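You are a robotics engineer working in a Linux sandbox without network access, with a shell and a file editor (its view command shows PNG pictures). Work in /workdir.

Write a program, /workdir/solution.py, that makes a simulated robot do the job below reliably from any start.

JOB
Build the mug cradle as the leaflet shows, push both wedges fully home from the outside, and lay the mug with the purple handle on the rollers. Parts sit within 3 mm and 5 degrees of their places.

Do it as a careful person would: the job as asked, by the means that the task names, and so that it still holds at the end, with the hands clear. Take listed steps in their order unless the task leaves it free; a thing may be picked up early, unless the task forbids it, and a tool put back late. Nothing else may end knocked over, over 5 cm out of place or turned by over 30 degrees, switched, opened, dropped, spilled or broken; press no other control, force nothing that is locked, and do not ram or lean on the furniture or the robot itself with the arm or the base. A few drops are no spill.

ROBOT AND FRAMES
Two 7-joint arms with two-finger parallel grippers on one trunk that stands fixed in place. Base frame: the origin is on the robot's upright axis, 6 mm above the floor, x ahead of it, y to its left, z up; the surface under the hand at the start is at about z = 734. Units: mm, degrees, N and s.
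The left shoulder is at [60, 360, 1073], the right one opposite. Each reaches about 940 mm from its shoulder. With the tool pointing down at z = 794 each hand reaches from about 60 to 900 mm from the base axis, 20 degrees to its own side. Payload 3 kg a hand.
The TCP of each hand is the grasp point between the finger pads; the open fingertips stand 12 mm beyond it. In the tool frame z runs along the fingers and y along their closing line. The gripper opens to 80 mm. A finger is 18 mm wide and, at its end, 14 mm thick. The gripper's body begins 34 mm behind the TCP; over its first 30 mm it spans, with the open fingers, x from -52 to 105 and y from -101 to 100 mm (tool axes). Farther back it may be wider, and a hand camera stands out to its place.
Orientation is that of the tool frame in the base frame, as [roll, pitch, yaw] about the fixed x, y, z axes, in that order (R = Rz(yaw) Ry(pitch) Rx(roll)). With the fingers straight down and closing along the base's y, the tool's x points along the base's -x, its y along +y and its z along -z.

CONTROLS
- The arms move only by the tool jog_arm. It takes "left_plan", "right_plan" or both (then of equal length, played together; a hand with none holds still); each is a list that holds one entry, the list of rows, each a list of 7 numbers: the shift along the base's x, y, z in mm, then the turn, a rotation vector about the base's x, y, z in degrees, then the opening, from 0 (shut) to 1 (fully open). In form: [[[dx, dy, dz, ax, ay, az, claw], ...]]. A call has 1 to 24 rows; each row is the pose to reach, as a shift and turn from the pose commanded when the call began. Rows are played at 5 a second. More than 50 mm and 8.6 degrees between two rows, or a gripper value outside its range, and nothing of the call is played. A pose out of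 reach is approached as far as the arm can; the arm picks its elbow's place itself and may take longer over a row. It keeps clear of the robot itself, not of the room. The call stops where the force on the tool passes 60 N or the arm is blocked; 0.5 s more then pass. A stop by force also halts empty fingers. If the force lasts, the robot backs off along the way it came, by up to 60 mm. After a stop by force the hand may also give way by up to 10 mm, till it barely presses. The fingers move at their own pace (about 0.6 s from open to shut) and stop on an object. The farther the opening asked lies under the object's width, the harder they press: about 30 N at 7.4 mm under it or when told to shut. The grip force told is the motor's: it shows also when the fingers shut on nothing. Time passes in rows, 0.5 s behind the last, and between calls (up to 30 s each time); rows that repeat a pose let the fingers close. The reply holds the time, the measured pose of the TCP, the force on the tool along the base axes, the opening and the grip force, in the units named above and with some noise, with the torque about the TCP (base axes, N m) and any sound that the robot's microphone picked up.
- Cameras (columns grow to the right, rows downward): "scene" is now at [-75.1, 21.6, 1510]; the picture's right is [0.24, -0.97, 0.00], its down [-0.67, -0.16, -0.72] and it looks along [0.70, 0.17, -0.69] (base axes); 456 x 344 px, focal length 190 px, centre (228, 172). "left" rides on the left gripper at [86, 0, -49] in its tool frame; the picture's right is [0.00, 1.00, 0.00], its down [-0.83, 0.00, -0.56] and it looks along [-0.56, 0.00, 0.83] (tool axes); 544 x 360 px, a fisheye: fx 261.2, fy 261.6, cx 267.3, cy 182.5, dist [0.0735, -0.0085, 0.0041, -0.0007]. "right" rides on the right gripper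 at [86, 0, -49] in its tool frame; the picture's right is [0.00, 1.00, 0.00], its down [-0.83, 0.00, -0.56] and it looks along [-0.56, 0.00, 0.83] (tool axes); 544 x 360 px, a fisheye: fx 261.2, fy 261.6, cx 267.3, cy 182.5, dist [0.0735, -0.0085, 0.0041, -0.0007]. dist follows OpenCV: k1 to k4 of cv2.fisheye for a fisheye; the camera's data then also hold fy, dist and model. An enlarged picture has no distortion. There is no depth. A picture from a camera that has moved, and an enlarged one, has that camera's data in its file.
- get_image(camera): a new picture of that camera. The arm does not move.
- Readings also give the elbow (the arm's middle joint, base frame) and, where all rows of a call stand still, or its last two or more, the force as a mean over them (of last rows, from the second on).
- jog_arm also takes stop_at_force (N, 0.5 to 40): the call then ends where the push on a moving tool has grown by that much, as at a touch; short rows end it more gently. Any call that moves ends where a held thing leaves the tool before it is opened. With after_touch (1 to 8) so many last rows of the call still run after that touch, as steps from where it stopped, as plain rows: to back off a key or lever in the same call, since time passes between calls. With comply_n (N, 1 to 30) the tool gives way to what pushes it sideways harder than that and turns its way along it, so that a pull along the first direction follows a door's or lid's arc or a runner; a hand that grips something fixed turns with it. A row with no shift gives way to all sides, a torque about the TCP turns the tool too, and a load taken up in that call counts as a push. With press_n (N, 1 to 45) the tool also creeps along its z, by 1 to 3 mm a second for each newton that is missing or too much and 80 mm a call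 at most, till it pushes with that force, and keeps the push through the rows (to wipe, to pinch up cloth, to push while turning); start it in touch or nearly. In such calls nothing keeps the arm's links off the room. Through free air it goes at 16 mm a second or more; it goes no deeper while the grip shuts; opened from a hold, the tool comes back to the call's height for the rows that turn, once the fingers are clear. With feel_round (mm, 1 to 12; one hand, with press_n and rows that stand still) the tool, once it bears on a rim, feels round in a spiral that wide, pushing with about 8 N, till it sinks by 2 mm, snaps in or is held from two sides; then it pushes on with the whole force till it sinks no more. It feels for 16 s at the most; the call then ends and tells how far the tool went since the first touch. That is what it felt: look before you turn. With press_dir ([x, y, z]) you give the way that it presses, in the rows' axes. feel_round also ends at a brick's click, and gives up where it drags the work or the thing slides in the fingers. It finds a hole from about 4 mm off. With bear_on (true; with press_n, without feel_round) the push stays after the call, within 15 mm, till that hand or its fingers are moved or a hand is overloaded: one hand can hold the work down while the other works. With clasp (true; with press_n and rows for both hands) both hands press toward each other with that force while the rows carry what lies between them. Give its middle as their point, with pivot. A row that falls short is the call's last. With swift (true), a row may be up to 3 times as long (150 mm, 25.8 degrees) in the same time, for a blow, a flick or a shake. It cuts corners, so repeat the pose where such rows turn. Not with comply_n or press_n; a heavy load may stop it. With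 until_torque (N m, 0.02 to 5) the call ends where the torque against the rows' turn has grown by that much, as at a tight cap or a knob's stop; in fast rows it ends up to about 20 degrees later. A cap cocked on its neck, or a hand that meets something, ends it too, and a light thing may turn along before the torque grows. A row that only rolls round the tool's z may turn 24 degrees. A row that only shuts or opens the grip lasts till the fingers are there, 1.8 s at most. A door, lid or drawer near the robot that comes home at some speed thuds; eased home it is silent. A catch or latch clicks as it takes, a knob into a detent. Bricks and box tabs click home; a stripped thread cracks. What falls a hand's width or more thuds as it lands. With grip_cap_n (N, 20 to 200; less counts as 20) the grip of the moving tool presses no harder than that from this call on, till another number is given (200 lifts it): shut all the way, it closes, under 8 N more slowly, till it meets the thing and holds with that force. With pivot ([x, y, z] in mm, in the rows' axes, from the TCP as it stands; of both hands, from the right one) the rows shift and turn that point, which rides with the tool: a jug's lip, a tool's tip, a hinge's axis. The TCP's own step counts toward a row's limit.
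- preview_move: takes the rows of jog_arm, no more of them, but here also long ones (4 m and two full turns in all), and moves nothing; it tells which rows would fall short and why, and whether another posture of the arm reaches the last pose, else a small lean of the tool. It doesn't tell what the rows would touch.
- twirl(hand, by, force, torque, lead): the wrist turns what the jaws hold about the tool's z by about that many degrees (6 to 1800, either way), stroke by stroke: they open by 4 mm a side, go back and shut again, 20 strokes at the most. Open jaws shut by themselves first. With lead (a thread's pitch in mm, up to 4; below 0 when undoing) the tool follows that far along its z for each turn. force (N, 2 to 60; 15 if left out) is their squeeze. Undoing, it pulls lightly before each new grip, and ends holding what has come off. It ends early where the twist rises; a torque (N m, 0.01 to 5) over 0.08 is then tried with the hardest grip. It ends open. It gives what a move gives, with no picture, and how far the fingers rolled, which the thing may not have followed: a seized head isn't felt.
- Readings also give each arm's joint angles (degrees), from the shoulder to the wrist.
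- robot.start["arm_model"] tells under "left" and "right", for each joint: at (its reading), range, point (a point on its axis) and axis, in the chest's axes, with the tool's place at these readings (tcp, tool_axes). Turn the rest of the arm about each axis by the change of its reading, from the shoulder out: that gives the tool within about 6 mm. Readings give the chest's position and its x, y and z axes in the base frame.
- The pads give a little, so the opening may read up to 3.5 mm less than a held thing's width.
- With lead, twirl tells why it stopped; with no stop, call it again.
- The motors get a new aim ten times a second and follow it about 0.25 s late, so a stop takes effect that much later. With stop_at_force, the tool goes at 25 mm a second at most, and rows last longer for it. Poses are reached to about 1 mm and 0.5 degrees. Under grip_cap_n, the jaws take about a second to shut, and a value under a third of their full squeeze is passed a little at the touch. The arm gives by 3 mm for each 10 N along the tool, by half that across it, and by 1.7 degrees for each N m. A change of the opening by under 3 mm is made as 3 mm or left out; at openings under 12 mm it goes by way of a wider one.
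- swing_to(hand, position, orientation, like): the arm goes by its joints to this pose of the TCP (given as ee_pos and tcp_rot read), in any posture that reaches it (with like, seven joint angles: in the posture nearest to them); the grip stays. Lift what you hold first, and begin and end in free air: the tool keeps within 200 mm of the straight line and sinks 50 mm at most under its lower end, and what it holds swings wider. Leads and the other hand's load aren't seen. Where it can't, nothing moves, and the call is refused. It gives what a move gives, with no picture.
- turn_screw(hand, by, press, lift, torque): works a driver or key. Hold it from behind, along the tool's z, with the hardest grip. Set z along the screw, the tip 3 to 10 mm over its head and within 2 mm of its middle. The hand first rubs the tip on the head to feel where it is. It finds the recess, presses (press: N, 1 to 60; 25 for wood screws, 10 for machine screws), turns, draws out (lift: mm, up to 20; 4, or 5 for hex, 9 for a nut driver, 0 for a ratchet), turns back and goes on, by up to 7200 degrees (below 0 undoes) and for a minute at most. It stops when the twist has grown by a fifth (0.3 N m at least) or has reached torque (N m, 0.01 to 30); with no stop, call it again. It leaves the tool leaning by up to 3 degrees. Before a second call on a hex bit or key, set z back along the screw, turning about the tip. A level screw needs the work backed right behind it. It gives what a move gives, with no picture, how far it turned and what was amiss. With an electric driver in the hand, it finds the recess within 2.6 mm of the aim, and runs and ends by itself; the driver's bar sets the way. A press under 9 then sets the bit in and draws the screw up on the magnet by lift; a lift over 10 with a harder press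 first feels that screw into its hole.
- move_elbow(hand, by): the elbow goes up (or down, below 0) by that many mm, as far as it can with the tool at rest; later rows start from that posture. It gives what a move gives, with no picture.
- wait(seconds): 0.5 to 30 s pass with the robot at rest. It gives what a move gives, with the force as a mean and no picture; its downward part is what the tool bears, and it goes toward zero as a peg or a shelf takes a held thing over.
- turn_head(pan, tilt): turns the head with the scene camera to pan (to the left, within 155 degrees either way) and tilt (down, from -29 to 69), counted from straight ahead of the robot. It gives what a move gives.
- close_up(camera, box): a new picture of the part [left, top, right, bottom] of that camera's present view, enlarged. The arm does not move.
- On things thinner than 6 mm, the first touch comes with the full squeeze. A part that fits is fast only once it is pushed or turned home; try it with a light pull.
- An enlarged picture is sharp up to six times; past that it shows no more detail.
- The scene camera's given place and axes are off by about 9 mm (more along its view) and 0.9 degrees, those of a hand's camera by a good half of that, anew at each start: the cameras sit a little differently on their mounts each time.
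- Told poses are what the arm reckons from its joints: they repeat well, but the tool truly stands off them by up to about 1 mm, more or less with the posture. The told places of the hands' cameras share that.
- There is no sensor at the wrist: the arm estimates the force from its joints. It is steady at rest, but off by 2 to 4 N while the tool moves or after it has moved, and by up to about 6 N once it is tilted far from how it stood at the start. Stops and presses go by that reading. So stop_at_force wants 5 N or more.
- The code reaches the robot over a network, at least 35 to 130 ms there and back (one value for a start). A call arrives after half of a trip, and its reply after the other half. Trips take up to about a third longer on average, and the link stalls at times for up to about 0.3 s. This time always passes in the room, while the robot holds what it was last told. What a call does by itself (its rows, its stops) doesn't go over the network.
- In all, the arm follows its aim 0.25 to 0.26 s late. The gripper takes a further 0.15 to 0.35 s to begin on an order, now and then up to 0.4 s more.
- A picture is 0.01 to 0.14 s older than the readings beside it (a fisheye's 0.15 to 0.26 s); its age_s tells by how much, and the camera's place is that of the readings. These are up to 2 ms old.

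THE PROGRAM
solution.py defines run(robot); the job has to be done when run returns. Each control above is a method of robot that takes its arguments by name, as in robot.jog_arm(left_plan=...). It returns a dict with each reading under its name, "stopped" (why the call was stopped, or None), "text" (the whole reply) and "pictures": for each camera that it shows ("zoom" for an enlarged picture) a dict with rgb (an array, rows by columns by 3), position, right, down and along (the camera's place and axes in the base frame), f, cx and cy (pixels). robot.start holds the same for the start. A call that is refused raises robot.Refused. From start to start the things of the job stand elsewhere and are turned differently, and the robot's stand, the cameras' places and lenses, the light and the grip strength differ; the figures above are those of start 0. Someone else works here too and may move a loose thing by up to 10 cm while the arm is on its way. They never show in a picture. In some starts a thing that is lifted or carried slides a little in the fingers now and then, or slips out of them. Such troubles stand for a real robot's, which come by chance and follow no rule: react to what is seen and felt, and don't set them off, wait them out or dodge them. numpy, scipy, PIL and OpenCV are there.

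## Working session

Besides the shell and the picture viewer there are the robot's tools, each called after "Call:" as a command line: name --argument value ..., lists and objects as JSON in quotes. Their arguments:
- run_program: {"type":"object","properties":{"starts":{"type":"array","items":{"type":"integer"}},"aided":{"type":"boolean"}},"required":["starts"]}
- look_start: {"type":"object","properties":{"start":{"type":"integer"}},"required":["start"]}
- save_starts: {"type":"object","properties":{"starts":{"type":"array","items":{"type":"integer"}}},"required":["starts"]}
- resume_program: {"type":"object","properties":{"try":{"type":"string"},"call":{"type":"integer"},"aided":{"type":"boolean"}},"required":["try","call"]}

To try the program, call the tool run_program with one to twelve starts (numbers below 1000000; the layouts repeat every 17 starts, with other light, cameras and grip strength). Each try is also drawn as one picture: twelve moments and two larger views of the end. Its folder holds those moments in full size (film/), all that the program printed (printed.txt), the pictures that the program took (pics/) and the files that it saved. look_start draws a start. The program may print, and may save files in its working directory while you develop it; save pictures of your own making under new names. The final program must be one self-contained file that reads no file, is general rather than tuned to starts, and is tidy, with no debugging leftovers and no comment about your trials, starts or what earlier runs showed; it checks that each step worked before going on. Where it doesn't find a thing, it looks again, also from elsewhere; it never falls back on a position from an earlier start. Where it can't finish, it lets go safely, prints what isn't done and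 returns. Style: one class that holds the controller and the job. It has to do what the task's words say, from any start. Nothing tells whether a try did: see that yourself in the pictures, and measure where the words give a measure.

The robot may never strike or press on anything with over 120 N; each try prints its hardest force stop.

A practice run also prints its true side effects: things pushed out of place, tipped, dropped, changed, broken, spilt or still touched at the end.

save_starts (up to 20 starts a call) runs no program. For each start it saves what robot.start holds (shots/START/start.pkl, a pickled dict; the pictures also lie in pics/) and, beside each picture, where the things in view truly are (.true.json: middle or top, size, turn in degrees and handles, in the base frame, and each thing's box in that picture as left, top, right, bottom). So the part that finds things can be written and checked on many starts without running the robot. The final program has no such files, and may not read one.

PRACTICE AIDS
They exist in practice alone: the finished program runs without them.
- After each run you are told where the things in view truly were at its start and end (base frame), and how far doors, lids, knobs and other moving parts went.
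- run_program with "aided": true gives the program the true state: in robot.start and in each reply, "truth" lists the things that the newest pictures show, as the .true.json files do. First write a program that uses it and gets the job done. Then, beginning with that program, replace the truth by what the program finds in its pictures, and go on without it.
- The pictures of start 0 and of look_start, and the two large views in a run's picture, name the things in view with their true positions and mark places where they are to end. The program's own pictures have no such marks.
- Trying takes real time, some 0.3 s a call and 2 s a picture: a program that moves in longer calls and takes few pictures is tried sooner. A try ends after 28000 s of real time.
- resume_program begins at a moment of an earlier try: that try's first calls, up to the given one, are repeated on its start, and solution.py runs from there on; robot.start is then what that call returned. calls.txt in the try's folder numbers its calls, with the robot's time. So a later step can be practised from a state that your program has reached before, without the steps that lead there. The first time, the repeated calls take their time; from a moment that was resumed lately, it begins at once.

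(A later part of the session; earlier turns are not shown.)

```bash
cd /workdir && sed -n 760,1230p solution.py
```

```text
# ---------------------------------------------------------------- the kit

def pinches(point, across, toward, width, depth, swings, cost=0.0):
    """Grips that close along `across` on a point of a thing. The fingers come along `toward`, swung about
    their closing line by each of `swings`, and their foremost corner goes `depth` past the point."""
    grips = []
    for swing, way in grid(swings, [1, -1]):
        sine, cosine = np.sin(np.radians(abs(swing))), np.cos(np.radians(swing))
        inset = np.interp(abs(swing), [0, 30], [8.75, min(0.7 * depth, 8.75)])
        on_pad = np.array([(inset - 8.75) * np.sign(swing) * way, 0, 12 - (depth - inset * sine) / cosine])
        axes = frame_of(np.cross(across * way, toward), across * way, toward)
        grips.append(SimpleNamespace(pose=shift(*point) @ turn(*across * swing) @ axes @ shift(*-on_pad),
                                     width=width, cost=cost + (swing / 45) ** 2, end=0))
    return grips


def lowest_point(part, grip):
    """How low the open fingers go to take a part with a grip."""
    return finger_cloud(part.pose @ grip.pose, grip.width + SLACK_TO_TAKE)[:, 2].min()


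def scrapes(part, places, level):
    """For each place and each grip: whether the hand would come too near to a bare surface at that level."""
    _, first, which = np.unique(places[:, 2].round(3), axis=0, return_index=True, return_inverse=True)
    bodies = np.array([apply(grip.pose, HAND_CLOUD) for grip in part.grips])
    fingers = np.array([finger_cloud(grip.pose, grip.width + SLACK_TO_LEAVE) for grip in part.grips])
    room = [np.minimum((bodies @ up[:3]).min(1) - 3.5, (fingers @ up[:3]).min(1) - 0.4) + up[3] - level
            for up in places[first, 2]]
    return np.less(room, 0)[which.ravel()]


def grip_costs(ground, hand, part, poses, costs, taking):
    """Adds to `costs` what it takes to hold the part in all these poses with each grip."""
    grips = np.array([grip.pose for grip in part.grips])
    tools = [pose @ grips for pose in poses]
    tools.append(tools[0] @ shift(z=-HOVER) if taking else shift(z=25) @ tools[0])
    costs = costs + strain(hand, np.array(tools)).mean(0)
    for i in np.flatnonzero(np.isfinite(costs)):
        opening = part.grips[i].width + (SLACK_TO_TAKE if taking else SLACK_TO_LEAVE)
        if any(headroom(ground, hand, tool[i], opening) < 0 for tool in tools):
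            costs[i] = np.inf
    return costs


def cheapest(ground, part, poses, costs, taking):
    """The hand and grip that hold the part in these poses at the least cost, counting those given."""
    totals = {hand: grip_costs(ground, hand, part, poses, costs[hand], taking) for hand in costs}
    hand = min(totals, key=lambda arm: totals[arm].min())
    index = totals[hand].argmin()
    return SimpleNamespace(part=part, hand=hand, index=index, grip=part.grips[index], place=poses[0],
                           cost=totals[hand][index])


def take_costs(ground, part, taking=True):
    own = np.array([grip.cost for grip in part.grips])
    return {hand: grip_costs(ground, hand, part, [part.pose], own, taking) for hand in SIDE}


def ways_to_take(ground, part):
    return np.isfinite(list(take_costs(ground, part).values())).sum()


def touches(part, tools):
    """Those poses of the shut hand that do not run into the part, listed like its grips."""
    top, middle = ground_of([part], 0).fine, centre(part, part.pose)
    return [SimpleNamespace(pose=inverse(part.pose) @ tool, width=-SLACK_TO_LEAVE,
                            cost=2 * norm(apply(tool, 12 * Z) - middle) / part.radius) for tool in tools
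            if above(top, finger_cloud(tool, 0)) > -3 and above(top, apply(tool, HAND_CLOUD)) > 5]


def drags(ground, part):
    """Ways to shift a part without a grip: touches, the directions that go with them, and whether they press.
    The lowest edge of the fingertips presses on a flat of its top. A roller is drawn only lengthwise, and
    one that lies on something, which would come along, is pushed by its end instead."""
    directions = np.c_[circle(16), np.zeros(16)]
    if part.name == "roller":
        ends, reach = unit(part.pose[:3, 0] * [[1, 1, 0], [-1, -1, 0]]), AXLE_HALF * part.scale + 18
        directions = np.concatenate([apply(turn(z=yaw), ends) for yaw in span(12, 12)])
        if part.pose[2, 3] - height_at(ground.fine, part.pose[None, :3, 3])[0] > ROLLER_RADIUS * part.scale + 2.5:
            return [(touches(part, [tool_pose(part.pose[:3, 3] - way * reach - 3 * Z, heading(way) + yaw, tilt)
                                    @ shift(z=-12) for yaw, tilt in grid([0, 90, 180, 270], span(40, 10))]),
                     [way], False) for way in ends]
    top, reach = ground_of([part], 0).fine, span(part.radius, 1.5)
    spots = centre(part, part.pose) + grid(reach, reach, [0])
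    around = np.array([height_at(top, spots + [x, y, 0]) for x, y in circle(8) * 4.5])
    spots[:, 2] = around.max(0)
    unevenness = np.ptp(around, axis=0) + 100 * (around.min(0) == 0)
    spots = spots[unevenness < unevenness.min() + 1]
    tools = [tool_pose(spot, yaw, tilt) @ shift(-8.75 * np.sign(tilt), 0, -12)
             for spot, yaw, tilt in product(spots[::len(spots) // 12 + 1], range(0, 360, 10), span(55, 5))]
    return [(touches(part, tools), directions, True)]


def make_base():
    return make_thing("base", base_shape(), yaws=span(42, 3), spread=48, grain=4.0,
                      leeway=np.array([20, 20, 20, 0.05, 0.05, 5]))


def make_rack(k):
    """The slotted block with both cheeks standing in it."""
    block, places = box(-58.5, 58.5, -48.75, 48.75, 0, 16), [(0.7, y, 17.9) for y in (29, -29)]
    cheeks = [placed(cheek_shape(), shift(*place)) for place in places]
    return make_thing("slotted block", joined(block, *cheeks), k, solid=block, places=np.array(places) * k,
                      yaws=span(40, 4), colour_height=35, spread=60, leeway=np.array([10, 10, 1, 0.3, 0.3, 5]))


def make_cheek(k):
    grips = [grip for swing in span(45, 15) for grip in pinches(
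        [POST_X * k, 0, (87 + abs(swing) / 4.5) * k], Y, -Z, 2 * CHEEK_HALF * k, 13, [swing])]
    for side in (1, -1):
        grips += pinches([POST_X * k, 0, 58 * k], X, side * Y, 29.2 * k, 3, [-50, -40, -26, 0, 26, 40, 50], 2)
    return make_thing("cheek", cheek_shape(), k, grips=grips, spread=110, least_score=0.55,
                      stances=[turn(x=lean) for lean in (*span(90, 30), 11, -11)],
                      lays=[(turn(), 0), (turn(x=90), 1), (turn(x=-90), 1)])


def make_roller(k):
    shape = joined(rod_shape(ROLLER_RADIUS, ROLLER_HALF), painted(rod_shape(AXLE_RADIUS, AXLE_HALF), WHITE))
    grips = [grip for along, roll in grid([*span(30, 10), 46, -46], span(12, 12)) for grip in pinches(
        [along, 0, 0], apply(turn(x=roll), Y), apply(turn(x=roll), -Z), 2 * ROLLER_RADIUS * k,
        5.5 - 0.12 * abs(roll), [*span(45, 15), 8, -8], (along / 30) ** 2 + abs(roll) / 6)]
    return make_thing("roller", shape, k, grips=grips, lays=[(turn(), 0)], yaws=np.arange(-90, 90, 6),
                      stances=[turn(y=pitch) for pitch in span(75, 12.5)], colour=BLACK, spread=39)


def make_rest(k):
    grips = [grip for toward in (-Z, Z) for along in (*span(25, 25), 45, -45, 85, -85) for grip in pinches(
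        [0, along, REST_THICK / 2 * k], X, toward, 41 * k, 2.5, span(20, 10), abs(along) / 25)]
    for end in (1, -1):
        hinge = np.array([0, end * REST_HINGE, REST_THICK / 2]) * k
        grips += [copy_of(grip, end=end) for grip in pinches(hinge, X, Z, 41 * k, 7, [end * 40, end * 45], 1)]
    return make_thing("hand rest", rest_shape(), k, grips=grips, lays=[(turn(), 0), (turn(y=180), 0)],
                      stances=[turn(x=20), turn(x=-20), *(turn(y=roll) for roll in (0, 90, 180, 270))],
                      yaws=np.arange(-90, 90, 3), colour=GREEN, spread=66)


def make_wedge(k):
    """A wedge that stands on its head or on both its ends is set down askew, so that it falls on its side."""
    grips = [grip for x, cost in ((-7.5, 0), (-12.5, 0.2), (-15.5, 1)) for grip in pinches(
        [x * k, 0, 14 * k], Y, -Z, TONGUE * k, 6.5, span(30, 15), cost)]
    for side in (1, -1):
        grips += pinches([-6.75 * k, 0, 18.5 * k], X, side * Y, 13.5 * k, 2.6,
                         -side * np.array([0, 20, 26, 33, 40, 45, 50]), 1)
        grips += pinches([-6.75 * k, 2.5 * side, 15 * k], X, -Z, 13.5 * k, 4.5, span(30, 15), 1.5)
        for x, height in ((-6.75, 20.2), (14, TONGUE)):
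            grips += pinches([x * k, 0, height / 2 * k], Z, side * Y, height * k, 2.6, span(20, 20), 2.5)
    upended = [turn(y=-90), turn(y=150)]
    for stance, x in zip(upended, (14, -9)):
        grips += pinches([x * k, 0, 4 * k], Y, -stance[2, :3], TONGUE * k, 5, span(30, 15), 2)
    leans = [turn(y=y) @ turn(x=x) for x in (0, 90, -90) for y in (0, 28, -28)]
    return make_thing("wedge", wedge_shape(), k, grips=grips, yaws=np.arange(0, 360, 15),
                      stances=leans + [turn(x=x) for x in (60, -60, 120, -120)] + upended,
                      lays=[(turn(x=lean), min(lean ** 2 / 100, 3)) for lean in (*span(18, 6), 90, -90)]
                      + [(turn(x=30) @ stance, 20) for stance in upended],
                      colour=RED, colour_height=5, spread=12, grain=1.5, least_score=0.73,
                      leeway=np.array([10, 10, 10, 20, 20, 20.0]))


def make_mug(k):
    rim = [grip for out in circle(12)[2:-1] for grip in pinches(
        [*out * 38.2 * k, 84 * k], np.r_[out, 0], -Z, 5, 12, span(45, 15))]
    handle = [grip for lean in span(24, 8) for grip in pinches(
        [76.5 * k, 0, 45 * k], apply(turn(z=lean), Y), apply(turn(z=lean), -X), 13 * k, 15,
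        [20, 0, -20, -35, -45, -55], 0.5 + (lean / 16) ** 2)]
    closing = [0] * len(rim) + [grip.pose[1, 1] for grip in handle]
    return make_thing("mug", mug_shape(), k, grips=rim + handle, regrips=np.outer(closing, closing) > 0,
                      lays=[(turn(), 0)], yaws=np.arange(0, 360, 10), spins=np.arange(0, 360, 4),
                      stances=[turn(), *(turn(x=roll) @ turn(y=-90) for roll in span(115, 23))],
                      colour=PURPLE, colour_height=70, spread=54, heavy=True)


def tipping(part, pose, goal):
    """The poses in which a heavy part tips over on the spot, just clear of what it stood on,
    until the side is up that is up in the goal."""
    up = pose[:3, :3] @ goal[2, :3]
    if not part.heavy or angle(up, Z) < 30:
        return []
    spot = shift(*centre(part, pose)[:2], world_cloud(part, pose)[:, 2].min())
    return [shift(z=np.interp(share, [0.25, 0.65], TIPPING_GAPS)) @ spot
            @ resting(part, turn(*unit(np.cross(up, Z)) * share * angle(up, Z)) @ pose)
            for share in np.linspace(0, 1, 19)]


def laying(part, pose, place):
    """A place for a part that is now in `pose`, and the poses in which it is tipped there."""
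    return [place, *tipping(part, place, pose)[3::3]]


def turning_over(part, pose, end):
    """The poses that turn the hand rest over, held at one end, as if it were fast in the fingers. It is swung up
    until its far end stands where the held one lay, then let down forward, turning between the pads like a hinge."""
    hinge = apply(pose, np.array([0, end * REST_HINGE, REST_THICK / 2]) * part.scale)
    foot = np.r_[hinge[:2], world_cloud(part, pose)[:, 2].min()]
    forward, length = unit(-end * pose[:3, 1] * [1, 1, 0]), (REST_HINGE + REST_HALF) * part.scale
    level = frame_of(end * np.cross(forward, Z), -end * forward, -Z) @ shift(*-apply(inverse(pose), hinge))
    poses = []
    for swing in np.linspace(5, 180, 36):
        rise = np.interp(swing, [0, 90, 100, 140, 180], [22, 8, 0, 0, 10]) + length * np.sin(np.radians(swing))
        place = foot + rise * Z + forward * length * max(-np.cos(np.radians(swing)), 0)
        held = np.interp(swing, [0, 100, 120, 180], [0, 100, 100, 55])
        poses.append(shift(*place) @ turn(*np.cross(Z, forward) * held) @ level)
    return poses


def plan_turn(ground, part, pose):
    """The hand, the grip and the poses that turn the hand rest over where it lies upside down."""
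    plans = []
    for end in (1, -1):
        costs = np.array([grip.cost if grip.end == end else np.inf for grip in part.grips])
        poses = turning_over(part, pose, end)
        plans.append(copy_of(cheapest(ground, part, [pose, *poses[3::4]], dict.fromkeys(SIDE, costs), True),
                             poses=poses))
    return min(plans, key=lambda plan: plan.cost)


def is_borne(ground, part, pose):
    """Whether there is level ground under the middle of a part that has been tipped over."""
    under = height_at(ground.fine, centre(part, pose) + np.c_[circle(12) * 20, np.zeros(12)])
    return world_cloud(part, pose)[:, 2].min() - under.min() < TIPPING_GAPS[1] + 2


# ---------------------------------------------------------------- the controller and the job

class Setback(Exception):
    """A step did not work out."""


class CradleBuilder:
    def __init__(self, robot):
        self.robot, self.state = robot, robot.start
        self.aim = {hand: self.tool(hand) for hand in SIDE}
        self.jaws = dict.fromkeys(SIDE, 80.0)
        self.cameras = {}
        for hand in SIDE:
            camera = SimpleNamespace(name=hand, error=np.zeros(6), leeway=np.array([5, 5, 6, 0.6, 0.6, 0.6]),
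                                     shake=np.array([0.4, 0.4, 0.4, 0.04, 0.04, 0.04]))
            camera.whole_view = make_view(robot.start["pictures"][hand], camera)
            camera.mount = inverse(self.tool(hand)) @ camera.whole_view.told
            self.cameras[hand] = camera
        self.level = TABLE_LEVEL + BOARD_THICK
        self.base = self.board = None
        self.things, self.seats, self.overviews = [], [], []

    # ------------------------------------------------------------ moving

    def tool(self, hand):
        axes = Rotation.from_euler("xyz", self.state[hand + "_tcp_rot"], degrees=True).as_matrix()
        return frame_of(*axes.T, self.state[hand + "_ee_pos"])

    def known(self):
        return [thing for thing in self.things if thing.pose is not None]

    def load(self, hand):
        return next((thing for thing in self.things if thing.holder == hand), None)

    def pose_of(self, thing):
        return self.tool(thing.holder) @ thing.pose if thing.holder else thing.pose

    def ground(self, *without, seat=None):
        """Height charts of what is on the table: as it is now, or as it will be when it is a seat's turn."""
        earlier = list(takewhile(lambda s: s is not seat, self.open_seats())) if seat else []
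        samples, gone = {thing.name: thing for thing in self.things}, {s.kind for s in earlier}
        staying = [t for t in self.known()
                   if not t.holder and (t.seat or t.name not in gone) and all(t is not w for w in without)]
        return ground_of(staying + [copy_of(samples[s.kind], pose=s.place()) for s in earlier],
                         self.level - BOARD_THICK)

    def play(self, hand, poses, **options):
        """Sends a hand through the poses in one call; tells whether it arrived."""
        begin = self.aim[hand]
        rows = [np.r_[pose[:3, 3] - begin[:3, 3], turn_of(pose @ inverse(begin)), self.jaws[hand] / 80].tolist()
                for pose in poses]
        try:
            self.state = self.robot.jog_arm(**{hand + "_plan": [rows]}, **options)
        except self.robot.Refused as refusal:
            raise Setback(f"a move of the {hand} hand was refused: {refusal}") from refusal
        cut_short = bool(self.state["stopped"]) or "out of reach" in self.state["text"]
        if not self.state["stopped"] and not is_near(poses[-1], self.tool(hand)):
            self.state = self.robot.wait(seconds=1.5)
        arrived = not self.state["stopped"] and is_near(poses[-1], self.tool(hand))
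        held_back = not cut_short and norm(self.state[hand + "_ft_force"]) > 10
        self.aim[hand] = displaced(poses[-1], offset(poses[-1], self.tool(hand))
                                   * (0 if held_back else 0.3 if arrived else 1))
        for part in self.things:
            if part.holder and self.state[part.holder + "_opening"] < max(part.grip.width - 5, 2):
                self.lose(part)
                raise Setback(f"the {part.name} has slipped out of the fingers")
        return arrived

    def move(self, hand, end, pace=45, **options):
        for _ in range(4):
            poses = route(hand, self.aim[hand], end, pace)
            if len(poses) < 24:
                return self.play(hand, [*poses, end], **options)
            if not self.play(hand, poses[:20], **options) and self.state["stopped"]:
                break
        return False

    def set_jaws(self, hand, opening):
        self.jaws[hand] = opening
        self.play(hand, [self.aim[hand]] * 3)

    def clear_height(self, hand, poses):
        """The height at which a hand, with what it holds, clears everything at all these poses."""
        ground, load = self.ground(), self.load(hand)
        return max(pose[2, 3] + 18 - min(headroom(ground, hand, pose, self.state[hand + "_opening"]),
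                                         above(ground.wide, world_cloud(load, pose @ load.pose)) if load else np.inf)
                   for pose in poses)

    def arm_gap(self, hand, poses, other_poses):
        """The least room between the two arms over all these poses."""
        first, first_radii = arm_balls(hand, poses, self.load(hand))
        second, second_radii = arm_balls(OTHER[hand], other_poses, self.load(OTHER[hand]))
        return (norm(first[:, None] - second) - first_radii[:, None] - second_radii).min()

    def fly(self, hand, end, make_room=True):
        """Takes a hand up, over everything and down to a pose; close to the work it comes down by feel."""
        level = self.clear_height(hand, [self.aim[hand], *route(hand, self.aim[hand], end, 12)])
        up, over = (shift(z=max(0, level - pose[2, 3])) @ pose for pose in (self.aim[hand], end))
        if make_room and self.arm_gap(hand, [up, *route(hand, up, over, 25), end], [self.aim[OTHER[hand]]]) < 10:
            self.park(OTHER[hand])
        arrived = True
        for stop, options in ((up, {}), (over, {}), (end, {"stop_at_force": 15})):
            if norm(offset(self.aim[hand], stop)) > 1.5:
                arrived = self.move(hand, stop, 25 if self.load(hand) else 45, **options)
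                if self.state["stopped"]:
                    raise Setback(f"the {hand} hand was stopped on its way")
        return arrived

    def travel(self, hand, end, make_room=True):
        """Flies a hand to a pose. An empty one whose arm has wound itself up comes again by way of its park."""
        arrived = self.fly(hand, end, make_room)
        if not self.load(hand) and abs(self.state[hand + "_joint angles"][2]) > (75 if arrived else 35):
            self.park(hand)
            arrived = self.fly(hand, end, make_room)
        return arrived

    def park(self, hand):
        """Takes a hand out of the way, and sets its elbow upright. A loaded hand stays over the board."""
        if self.load(hand):
            spot = frame_of(*self.aim[hand][:3, :3].T, apply(self.board.pose, [-120, 300 * SIDE[hand], 170]))
            spot[2, 3] = max(spot[2, 3], self.clear_height(hand, [spot]) + 20)
            self.fly(hand, spot, make_room=False)
            return
        self.fly(hand, tool_pose([420, 500 * SIDE[hand], self.level + 280], -30 * SIDE[hand]), make_room=False)
        if abs(self.state[hand + "_joint angles"][2]) > 8:
            with suppress(self.robot.Refused):
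                self.state = self.robot.swing_to(hand=hand, position=self.state[hand + "_ee_pos"],
                                                 orientation=self.state[hand + "_tcp_rot"], like=PARK_POSTURE)
                self.aim[hand] = self.tool(hand)

    # ------------------------------------------------------------ looking

    def picture(self, hand, box=None):
        reply = self.robot.close_up(camera=hand, box=box) if box else self.robot.get_image(camera=hand)
        view = make_view(reply["pictures"]["zoom" if box else hand], self.cameras[hand])
        view.tools = {arm: self.tool(arm) for arm in SIDE}
        view.screens = [s for arm in SIDE for s in hand_screens(view.tools[arm], self.state[arm + "_opening"])]
        return view

    def zoom(self, hand, point, radius):
        """An enlarged picture of what lies within `radius` of a point."""
        view = self.cameras[hand].whole_view
        view.told = self.tool(hand) @ self.cameras[hand].mount
        middle = np.clip(project(view, point), 20, view.size - 20)
        half = radius * view.focal[0] / norm(point - view.told[:3, 3])
        corners = np.clip([middle - half, middle + half], 0, view.size)
        return self.picture(hand, np.int32(corners).ravel().tolist())

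    def face(self, hand, points, azimuth, elevation, distance, clear_of=None):
        """Brings a hand's camera to a free place near the one asked for, from which the points can be seen.
        The azimuth counts from the robot's front toward the hand's own side. The other hand makes room,
        unless `clear_of` lists poses that it is to take."""
        options = grid(azimuth + span(75, 15), [18, 26, 35, 45, 55, 65, 78],
                       distance * np.array([0.8, 1, 1.2, 1.45, 1.75]))
        eyes = points.mean(0) + [d * apply(turn(z=-SIDE[hand] * a) @ turn(y=e), -X) for a, e, d in options]
        poses = np.array([tool_pose(place, -SIDE[hand] * a, 58 - e) @ shift(*-self.cameras[hand].mount[:3, 3])
                          for place, (a, e, _) in zip(eyes, options)])
        costs = np.abs(options - [azimuth, elevation, distance]) @ [1 / 25, 1 / 15, 1 / 70] + strain(hand, poses) / 4
        screens = [(t.shape, t.pose, t.scale) for t in self.known() if not t.holder]
        screens += hand_screens(clear_of[0], self.state[OTHER[hand] + "_opening"]) if clear_of else []
        ground, best = self.ground(), (np.inf, None)
        for i in np.argsort(costs):
            if costs[i] >= best[0]:
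                break
            if (poses[i][2, 3] > self.level + 150 and headroom(ground, hand, poses[i], 80) > 20
                    and (not clear_of or self.arm_gap(hand, [poses[i]], clear_of) > 20)):
                best = min(best, (costs[i] + 8 * hidden(eyes[i], points, screens).mean(), i))
        if best[1] is None:
            raise Setback(f"the {hand} hand has no place to look from")
        self.jaws[hand] = 80.0
        self.travel(hand, poses[best[1]], make_room=not clear_of)

    def look_round(self, spot, radius, swing=0):
        """Views of a spot by the nearer of the free hands: one from above and two from the sides."""
        hand = min((arm for arm in SIDE if not self.load(arm)), key=lambda arm: norm(spot - shoulder(arm)))
        ahead, views = swing - SIDE[hand] * heading(spot - shoulder(hand)), []
        for azimuth, elevation in ((0, 78), (-35, 45), (45, 45)):
            self.face(hand, spot + np.c_[circle(8) * min(radius / 3, 40), np.zeros(8)], ahead + azimuth, elevation,
                      max(270, 1.6 * radius))
            views.append(self.zoom(hand, spot, radius))
        return views

    def overlook(self, turn_number):
        """Whole pictures of the table from both hands; each turn looks from other places."""
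        x, y, yaw = [(610, 230, 0), (660, 300, 55), (560, 190, -15)][turn_number % 3]
        for hand in sorted(SIDE, key=lambda arm: SIDE[arm] * self.aim[arm][1, 3]):
            if not self.load(hand):
                self.jaws[hand] = 80.0
                self.travel(hand, tool_pose([x, y * SIDE[hand], self.level + 320], -yaw * SIDE[hand], -4))
                self.overviews.append(self.picture(hand))

    def examine(self, thing, spot, swing=0):
        """Searches for the thing round a spot from close by; tells whether it is there."""
        views = self.look_round(spot, thing.radius + thing.spread + 8, swing)
        best = search(views, thing, spot, self.ground(), self.known())
        if best.score > thing.least_score:
            thing.pose = self.settled(thing, best.pose)
        return thing.pose is not None

    def settled(self, thing, pose):
        """The pose set down on the board or the table if it all but rests there; a roller's z is turned up."""
        if thing.name == "roller":
            pose = pose @ turn(x=heading([pose[2, 2], -pose[2, 1]]))
        gaps = self.level - np.array([0, BOARD_THICK]) + (resting(thing, pose) - pose)[2, 3]
        return shift(z=gaps[np.abs(gaps) < 2.5].sum()) @ pose

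    def find(self, thing):
        """Looks for a thing where it last was, then all over the table, and again from other places."""
        for turn_number, swing in enumerate((0, 25, -25)):
            if thing.last_seen is not None and self.examine(thing, thing.last_seen, swing):
                return
            if turn_number or not self.overviews:
                self.overlook(turn_number)
            for spot in patches(self.overviews, thing, self.ground(), self.known(), 2 + turn_number):
                if self.examine(thing, spot, swing):
                    return
        raise Setback(f"the {thing.name} is nowhere to be seen")

    # ------------------------------------------------------------ taking stock

    def centre_camera(self, hand):
        """Measures where a hand's camera sits from the finger pads that it sees; returns views and pads."""
        camera, errors = self.cameras[hand], grid(span(13, 1), span(13, 1), span(22, 2))
        camera.error = np.zeros(6)
        views = [copy_of(self.picture(hand, [left, 215, left + 130, 345]), screens=[]) for left in (312, 95)]
        pads = [make_thing("pad", pad_shape(side), pose=shift(y=side * self.state[hand + "_opening"] / 2),
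                           holder=hand, leeway=np.array([0.05, 0.15, 0.05, 0.02, 0.02, 0.02])) for side in FINGERS]
        scores, tries = sum(on_edges(view, pad, -errors @ view.told[:3, :3].T) for view, pad in zip(views, pads)), []
        for error in errors[np.argsort(-scores)[:6]]:
            camera.error, fitted = np.r_[error, 0, 0, 0], [copy_of(pad) for pad in pads]
            fit(views, fitted, reaches=(3, 1.5, 0.8, 0.4), calibrate=True)
            tries.append((min(pad.support for pad in fitted), camera.error))
        camera.error = max(tries, key=lambda entry: entry[0])[1]
        return views, pads

    def calibrate(self, hand, base, pad_views, pads):
        """Fits a hand's camera, the base and the kit's size to new views; returns the base and the views."""
        views, camera, tries = [], self.cameras[hand], []
        for place in ((-5, 65, 380), (80, 50, 310), (25, 38, 330)):
            self.face(hand, base.pose[None, :3, 3], *place)
            views.append(self.zoom(hand, base.pose[:3, 3], 150))
            if place[1] > 45:
                self.overviews.append(self.picture(hand))
        error = camera.error
        for guess in guesses(views, base, base.pose[:3, 3], self.level + span(24, 4), 4):
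            camera.error = error
            fit(views + pad_views, [guess, *pads], reaches=(9, 7, 5, 3, 1.5, 0.8), calibrate=True, rescale=True)
            tries.append((guess, camera.error))
```

```bash
cd /workdir && sed -n 1230,1560p solution.py
```

```text
            tries.append((guess, camera.error))
        base, camera.error = max(tries, key=lambda entry: entry[0].support)
        return base, views

    def find_base(self):
        spots = grid(np.mean(WORK_AREA[0]) + span(180, 90), span(360, 90))
        for turn_number in range(3):
            self.overlook(turn_number)
            (left_views, left_pads), (right_views, right_pads) = (self.centre_camera(hand) for hand in SIDE)
            base = make_base()
            base = max((guesses(self.overviews[-2:], base, spot, self.level + span(16, 8), 1)[0] for spot in spots),
                       key=lambda guess: guess.score)
            base, from_left = self.calibrate("left", base, left_views, left_pads)
            base, from_right = self.calibrate("right", base, right_views, right_pads)
            fit(from_left + from_right + left_views + right_views, [base, *left_pads, *right_pads],
                calibrate=True, rescale=True)
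            if base.support > 0.65:
                return base
        raise Setback("the cradle's base is nowhere to be seen")

    def board_reach(self, outward, distances, places):
        """How far the board reaches from the base's middle: to where its grey gives way to the table's wood."""
        flat = distances[:, None, None] * outward + places[:, None] * np.abs(np.cross(outward, Z))
        points = apply(self.base.pose, flat - BASE_HEIGHT * self.base.scale * Z)
        steps = []
        for view in self.overviews:
            pixels = project(view, points)
            warmth = np.log(read_at(view.rgb, pixels) + 4) @ [0.6, 0.4, -1]
            steps.append(np.median(np.gradient(warmth, axis=0) * within(view, pixels), axis=1))
        return distances[np.convolve(np.sum(steps, 0), np.hanning(7), "same").argmax()]

    def take_stock(self):
        self.base = self.find_base()
        k, pose = self.base.scale, self.base.pose
        self.level = pose[2, 3] - BASE_HEIGHT * k
        front = self.board_reach(-X, np.arange(170.0, 240), span(300, 10))
        left, right = (self.board_reach(way, np.arange(330.0, 450), span(110, 10) - 60) for way in (Y, -Y))
        self.board = make_thing("board", painted(box(-front, 125, -right, left, -BOARD_THICK, 0), WHITE),
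                                pose=pose @ shift(z=-BASE_HEIGHT * k), front=-front)
        leaflet = make_thing("leaflet", painted(box(165, 400, -350, 350, 0, 260), WHITE), pose=self.board.pose)
        self.things = [self.base, self.board, leaflet]
        rack, cheeks = make_rack(k), [make_cheek(k), make_cheek(k)]
        self.find(rack)
        for cheek, place in zip(cheeks, rack.places):
            cheek.pose = rack.pose @ shift(*place)
        self.things += [make_thing(rack.name, rack.solid, k, pose=rack.pose), *cheeks]
        for make in (make_mug, make_rest, make_roller, make_roller, make_wedge, make_wedge):
            self.things.append(make(k))
        self.find_missing()

    def find_missing(self, needed=None):
        """Looks for all that is missing. Parts that are not needed yet may come to light later."""
        for thing in self.things:
            if thing.pose is None:
                with suppress(*[Setback] * (thing.name != needed)):
                    self.find(thing)

    # ------------------------------------------------------------ the places of the parts

    def list_seats(self):
        """The leaflet's steps. A part comes in from `way` (in the base's axes), is lined up `entry` before
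        its place and let go `short` of it, and is watched by the other hand from `post`."""
        k, cheek_seats = self.base.scale, []

        def on_cheek(side, x, y, z):
            slot = cheek_seats[side > 0]
            return (slot.part.pose if slot.part else slot.place()) @ shift(x * k, y * k, z * k)

        def between_cheeks(x, z):
            left, right = (on_cheek(side, x, 0, z)[:3, 3] for side in (1, -1))
            return shift(*(left + right) / 2) @ turn(z=heading(left - right) - 90)

        def seat(name, kind, place, entry, post, variants=((turn(), 0),), short=-0.4, way=Z):
            return SimpleNamespace(name=name, kind=kind, place=place, way=way, entry=entry * k, short=short,
                                   post=post, variants=variants, part=None)

        sides = (("right", -1), ("left", 1))
        axle = NOTCH_FLOOR + AXLE_RADIUS
        mug_axis = axle + np.sqrt((MUG_RADIUS + ROLLER_RADIUS) ** 2 - NOTCH_X ** 2)
        rolls = [(turn(z=yaw) @ turn(x=roll), abs(roll) / 30) for yaw, roll in grid([0, 180], span(36, 4.5))]
        cheek_seats += [seat(name + " cheek", "cheek", lambda s=s: self.base.pose @ shift(SLOT_X * k, s * SLOT_Y * k),
                             19, (85, 26, 330)) for name, s in sides]
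        return [
            *cheek_seats,
            *(seat(name + " roller", "roller", lambda s=s: between_cheeks(s * NOTCH_X, axle) @ turn(z=90), 21,
                   (35, 35, 330), rolls, short=7) for name, s in (("rear", 1), ("front", -1))),
            seat("hand rest", "hand rest", lambda: between_cheeks(POST_X, POST_TOP) @ shift(z=(LEDGE - POST_TOP) * k),
                 33, (55, 26, 350), [(turn(), 0), (turn(z=180), 0)]),
            *(seat(name + " wedge", "wedge",
                   lambda s=s: on_cheek(s, POST_X, s * CHEEK_HALF, EYELET_Z - TONGUE / 2) @ turn(z=-90 * s),
                   28, (20, 18, 260), short=11, way=s * Y) for name, s in sides),
            seat("mug", "mug", lambda: between_cheeks(0, mug_axis) @ frame_of(Z, -X, -Y, [0, MUG_HEIGHT * k / 2, 0]),
                 16, (65, 35, 350))]

    def way_in(self, seat, variant, distance):
        """A part's pose at a distance before its place."""
        return shift(*self.base.pose[:3, :3] @ seat.way * distance) @ seat.place() @ variant

    def nearest_place(self, part, seat, pose, short=0.0):
        pose = self.settled(part, pose)
        places = [self.way_in(seat, variant, short) for variant, _ in seat.variants]
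        return pose, min(places, key=lambda place: norm(offset(place, pose)[3:]))

    def off_seat(self, part, seat, pose, short=0.0):
        """By how many mm and degrees a part in this pose misses its place."""
        pose, goal = self.nearest_place(part, seat, pose, short)
        return norm(centre(part, pose) - centre(part, goal)), norm(offset(goal, pose)[3:])

    # ------------------------------------------------------------ planning

    def free_places(self, part):
        """Poses in which the part might be laid on the board before the cradle, and what speaks against each.
        The mug, once it lies on its side, should have no way to roll off the board's front."""
        spots = grid(np.linspace(self.board.front + 22, -110, 4), span(280, 40), np.arange(0, 360, 30))
        frames = np.array([shift(x, y) @ turn(z=yaw) for x, y, yaw in spots])
        places = np.concatenate([frames @ resting(part, lay) for lay, _ in part.lays])
        costs = np.repeat([cost for _, cost in part.lays], len(spots)) + np.abs(places[:, 1, 3]) / 1000
        run_out = MUG_RUN * part.heavy * np.hypot(places[:, 1, 2], places[:, 1, 0] * places[:, 2, 2])
        return self.board.pose @ places, costs + np.maximum(run_out + self.board.front - places[:, 0, 3], 0) / 8

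    def has_room(self, ground, part, poses):
        points = np.concatenate([world_cloud(part, pose) for pose in poses])
        foot = apply(inverse(self.board.pose), points[points[:, 2] < self.level + 3])
        return above(ground.wide, points) > -0.5 and foot[:, 0].min(initial=0) > self.board.front + 6

    def plan(self, part, seat, away_from=None):
        """The best way to take the part toward its seat: with one grip all the way, or else to a place
        on the board, if possible one from which one grip will do. With `away_from` it has to be such
        a place, well away from that point."""
        now, then = self.ground(part), self.ground(part, seat=seat)
        own, grips, ends = (np.array([getattr(grip, key) for grip in part.grips]) for key in ("cost", "pose", "end"))
        ways = [([self.way_in(seat, variant, distance) for distance in (seat.entry, seat.short + 2)], cost)
                for variant, cost in seat.variants]
        give = {hand: np.array([grip_costs(then, hand, part, way, own + cost, False) for way, cost in ways])
                for hand in SIDE}
        take, best_give = take_costs(now, part), {hand: give[hand].min(0) for hand in SIDE}
        changes = np.where(np.eye(len(own)), 0, np.where(part.regrips, REGRIP + own[:, None], np.inf))

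        def direct(pose):
            if part.name == "hand rest" and pose[2, 2] < 0:
                return copy_of(plan_turn(then, part, pose), action=self.turn_over)
            tips = tipping(part, pose, seat.place())[3::3]
            if any(above(then.fine, world_cloud(part, tip)) < 0 for tip in tips):
                return SimpleNamespace(cost=np.inf)
            onward = {hand: np.where(changes > 0, np.inf, best_give[hand]) for hand in SIDE}
            if tips and is_borne(then, part, tips[-1]):
                onward = {hand: changes + grip_costs(then, hand, part, tips[-1:], best_give[hand], False)
                          for hand in SIDE}
            plan = cheapest(then, part, [pose, *tips], {hand: onward[hand].min(1) for hand in SIDE}, True)
            last = onward[plan.hand][plan.index].argmin()
            return copy_of(plan, action=self.insert, last_grip=part.grips[last],
                           variant=seat.variants[give[plan.hand][:, last].argmin()][0])

        def least(costs):
            return np.min([(strains[hand] + costs[hand]).min(1) for hand in SIDE], 0)

        best = direct(part.pose) if away_from is None else SimpleNamespace(cost=np.inf)
        if best.cost > DETOUR:
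            places, extra = self.free_places(part)
            extra += np.where(norm(places[:, :3, 3] - part.pose[:3, 3]) < 50, 2, 0)
            if away_from is not None:
                extra += np.where(norm(places[:, :3, 3] - away_from) < 150, np.inf, 0)
            too_low = scrapes(part, places, self.level)
            strains = {hand: np.where(too_low, np.inf, strain(hand, places[:, None] @ grips)) for hand in SIDE}
            ahead = least({hand: np.where(ends, own, (changes + best_give[hand]).min(1)) for hand in SIDE})
            relay = {hand: SECOND_DETOUR + own + (strains[hand].T + extra + ahead).min(1) for hand in SIDE}
            bounds = DETOUR + extra + least(take) + np.minimum(np.minimum(ahead, least(relay)), DEAD_END)
            for i in np.argsort(bounds):
                if bounds[i] >= best.cost - 0.3:
                    break
                poses = laying(part, part.pose, places[i])
                if self.has_room(now, part, poses) and self.has_room(then, part, poses[:1]):
                    plan = copy_of(cheapest(now, part, poses, take, False), action=self.lay_down)
                    if np.isfinite(plan.cost):
                        amiss = [shift(3, 3 * way) @ places[i] @ turn(*2 * way * places[i, 2, :3]) for way in (1, -1)]
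                        plan.cost += DETOUR + extra[i] + min(max(direct(pose).cost for pose in amiss), DEAD_END,
                                                             cheapest(then, part, amiss, relay, True).cost)
                        best = min(best, plan, key=lambda option: option.cost)
        return best

    def lies_on_base(self, part):
        points = apply(inverse(self.base.pose), world_cloud(part, part.pose)) / part.scale
        return (np.abs(points[:, :2]) < np.subtract(BASE_HALF, 6)).all(1).any()

    def plans(self, seat, wanted):
        """Lists of plans, the most pressing first: for parts that the growing cradle would shut in,
        for the wanted parts, and for parts that stand in the way of those. Grips go before drags."""
        last, loose = {s.kind: s for s in self.open_seats()}, self.loose_parts()

        def onward(part):
            if part.name == seat.kind:
                return self.plan(part, seat)
            return self.plan(part, last[part.name], away_from=self.base.pose[:3, 3])

        if not self.lies_on_base(wanted[0]):
            yield [onward(part) for part in loose if not ways_to_take(self.ground(part, seat=last[part.name]), part)]
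            yield [self.plan_drag(part) for part in loose
                   if len(part.drawn_to) < 4 and not ways_to_take(self.ground(*loose, seat=last[part.name]), part)]
        yield [onward(part) for part in wanted]
        yield [self.plan(other, last[other.name], part.pose[:3, 3]) for part in wanted for other in loose
               if ways_to_take(self.ground(part, other), part) > ways_to_take(self.ground(part), part)]
        yield [self.plan_drag(part) for part in wanted]

    def plan_drag(self, part):
        """The hand, the touch and the shift that bring a part into the open."""
        ground, points = self.ground(part), world_cloud(part, part.pose)
        options, best = [], SimpleNamespace(part=part, cost=np.inf)
        for grips, directions, presses in (option for option in drags(ground, part) if option[0]):
            touched = copy_of(part, grips=grips, presses=presses)
            costs = take_costs(ground, touched, False)
            for way in (direction * length for direction in directions for length in DRAGS):
                path = [points + share * way for share in np.linspace(0, 1, 7)]
                caught = [np.mean(p[:, 2] < height_at(ground.fine, p) - 2) for p in path]
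                x, y, _ = apply(inverse(self.board.pose), path[-1].mean(0))
                if max(caught) < caught[0] + 0.02 and (x < 0 if way[0] > 0 else x > self.board.front + 10):
                    cost = np.hypot(x + 140, y / 4) / 40 + norm(way) / 30 + 20 * caught[-1]
                    cost += 3 * (not ways_to_take(ground, copy_of(part, pose=shift(*way) @ part.pose)))
                    cost += 3 * sum(norm(points.mean(0) + way - goal) < 25 for goal in part.drawn_to)
                    options.append((cost, way, touched, costs))
        for cost, way, touched, costs in sorted(options, key=lambda option: option[0]):
            if cost + np.min(list(costs.values())) < best.cost:
                plan = cheapest(ground, touched, [shift(*way * s) @ part.pose for s in (1, 0.6, 0.3)], costs, False)
                plan = copy_of(plan, part=part, action=self.drag, way=way, presses=touched.presses)
                plan.cost += cost
                best = min(best, plan, key=lambda option: option.cost)
        return best

    # ------------------------------------------------------------ handling

    def recheck(self, hand, part):
        """Looks at the part from the hand that hovers over it, and finds it anew if it has moved."""
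        view, seen = self.zoom(hand, centre(part, part.pose), part.radius + 12), copy_of(part, leeway=np.full(6, 2.0))
        others = [thing for thing in self.known() if thing is not part]
        fit([view], [seen], others)
        moved = centre(part, seen.pose) - centre(part, part.pose)
        if seen.support < 0.55 or norm(moved) > 5 or norm(offset(part.pose, seen.pose)[3:]) > 5:
            self.lose(part)
            raise Setback(f"the {part.name} is no longer where it was")
        # One picture tells the distance poorly; seen from above, the part's known height tells it better.
        sight = unit(centre(part, seen.pose) - eye(view)[:3, 3])
        part.pose = shift(*-sight * moved[2] * sight[2] / max(sight[2] ** 2, 0.3)) @ seen.pose

    def lose(self, part):
        """Forgets a part's pose, but not where to look for it first."""
        part.last_seen = centre(part, self.pose_of(part))
        part.pose = part.holder = None
        part.last_seen[2] = height_at(self.ground().fine, part.last_seen[None])[0] + part.colour_height
        self.overviews = []

    def take(self, hand, part, grip):
        if part.heavy or grip.end:
            self.park(OTHER[hand])
        self.jaws[hand] = grip.width + SLACK_TO_TAKE
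        if not self.travel(hand, part.pose @ grip.pose @ shift(z=-HOVER)):
            grip.cost += 3
            raise Setback(f"the {hand} hand does not get to the {part.name}")
        self.recheck(hand, part)
        target = part.pose @ grip.pose
        self.move(hand, target @ shift(z=-28))
        if not self.move(hand, target, stop_at_force=8):
            if norm(offset(target, self.tool(hand))[:3]) > 2.5:
                for other in part.grips:
                    other.cost += 3 * (lowest_point(part, other) < lowest_point(part, grip) + 1) + 3 * (other is grip)
                self.move(hand, target @ shift(z=-HOVER))
                self.lose(part)
                raise Setback(f"the fingers do not get round the {part.name}")
            self.move(hand, shift(z=1) @ self.aim[hand])
        self.set_jaws(hand, 0)
        part.pose, part.holder, part.grip, self.overviews = inverse(grip.pose), hand, grip, []
        opening = self.state[hand + "_opening"]
        if abs(opening - grip.width) < 4:
            if part.heavy:
                return
            self.move(hand, shift(z=30) @ self.aim[hand], 12)
            # The pads close further when a part has slid down to their tips.
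            if self.watch_held(part, [hand]) and self.state[hand + "_opening"] > opening - 0.65:
                return
            self.move(hand, target, stop_at_force=6)
        grip.cost += 1
        self.let_go(part)
        self.lose(part)
        raise Setback(f"the fingers have no good hold of the {part.name}")

    def let_go(self, part):
        hand = part.holder
        part.pose, part.holder = self.tool(hand) @ part.pose, None
        self.set_jaws(hand, min(80.0, self.state[hand + "_opening"] + SLACK_TO_LEAVE))
        self.move(hand, shift(z=45) @ self.aim[hand], 15)

    def carry(self, part, pose):
        if not self.travel(part.holder, pose @ inverse(part.pose)):
            part.grip.cost += 3
            part.plan.retries, part.missed = 0, [*part.missed, pose[:2, 3]]
            raise Setback(f"the {part.holder} hand does not get there")

    def ease(self, part, pose, **options):
        """Moves the held part slowly and straight to a pose."""
        return self.move(part.holder, pose @ inverse(part.pose), 8, **options)

    def fit_held(self, views, part):
        """Measures how the part sits in the fingers. It can slide and turn between them; the mug can also roll."""
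        closing, tool = np.abs(part.pose[1, :3]), views[0].tools[part.holder]
        others = [thing for thing in self.known() if thing is not part]

        def fitted(pose, reach):
            held = copy_of(part, pose=pose, leeway=np.r_[5 - 4.5 * closing, 1 + 9 * closing] + 4 * part.heavy)
            fit(views, [held], others, (reach, 0.6 * reach, 1.2, 0.6))
            judge(views, held, others)
            return held

        options = [fitted(part.pose, 2), fitted(part.pose, 6)]
        if max(option.support for option in options) < 0.8:
            poses = [tool @ turn(y=swing) @ turn(*part.pose[:3, 2] * roll) @ part.pose
                     for swing, roll in grid(span(48, 4), span(24 * part.heavy, 4))]
            reach = span(18 * len(views), part.grain)
            options += [fitted(inverse(tool) @ guess.pose, 3)
                        for guess in likeliest(views, part, poses, grid(reach, [0], reach) @ tool[:3, :3].T, 3)]
        best = max(options, key=lambda option: option.score)
        if best.support < 0.5:
            raise Setback(f"the {part.name} cannot be made out in the fingers")
        part.pose = best.pose

    def watch_held(self, part, hands):
        """Looks with these hands' cameras whether the part has slid in the fingers; tells whether they show it."""
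        with suppress(Setback):
            self.fit_held([self.zoom(hand, centre(part, self.pose_of(part)), part.radius + 20) for hand in hands], part)
            return True
        return False

    def cradle(self):
        """The base with the parts that are on it, as one thing."""
```

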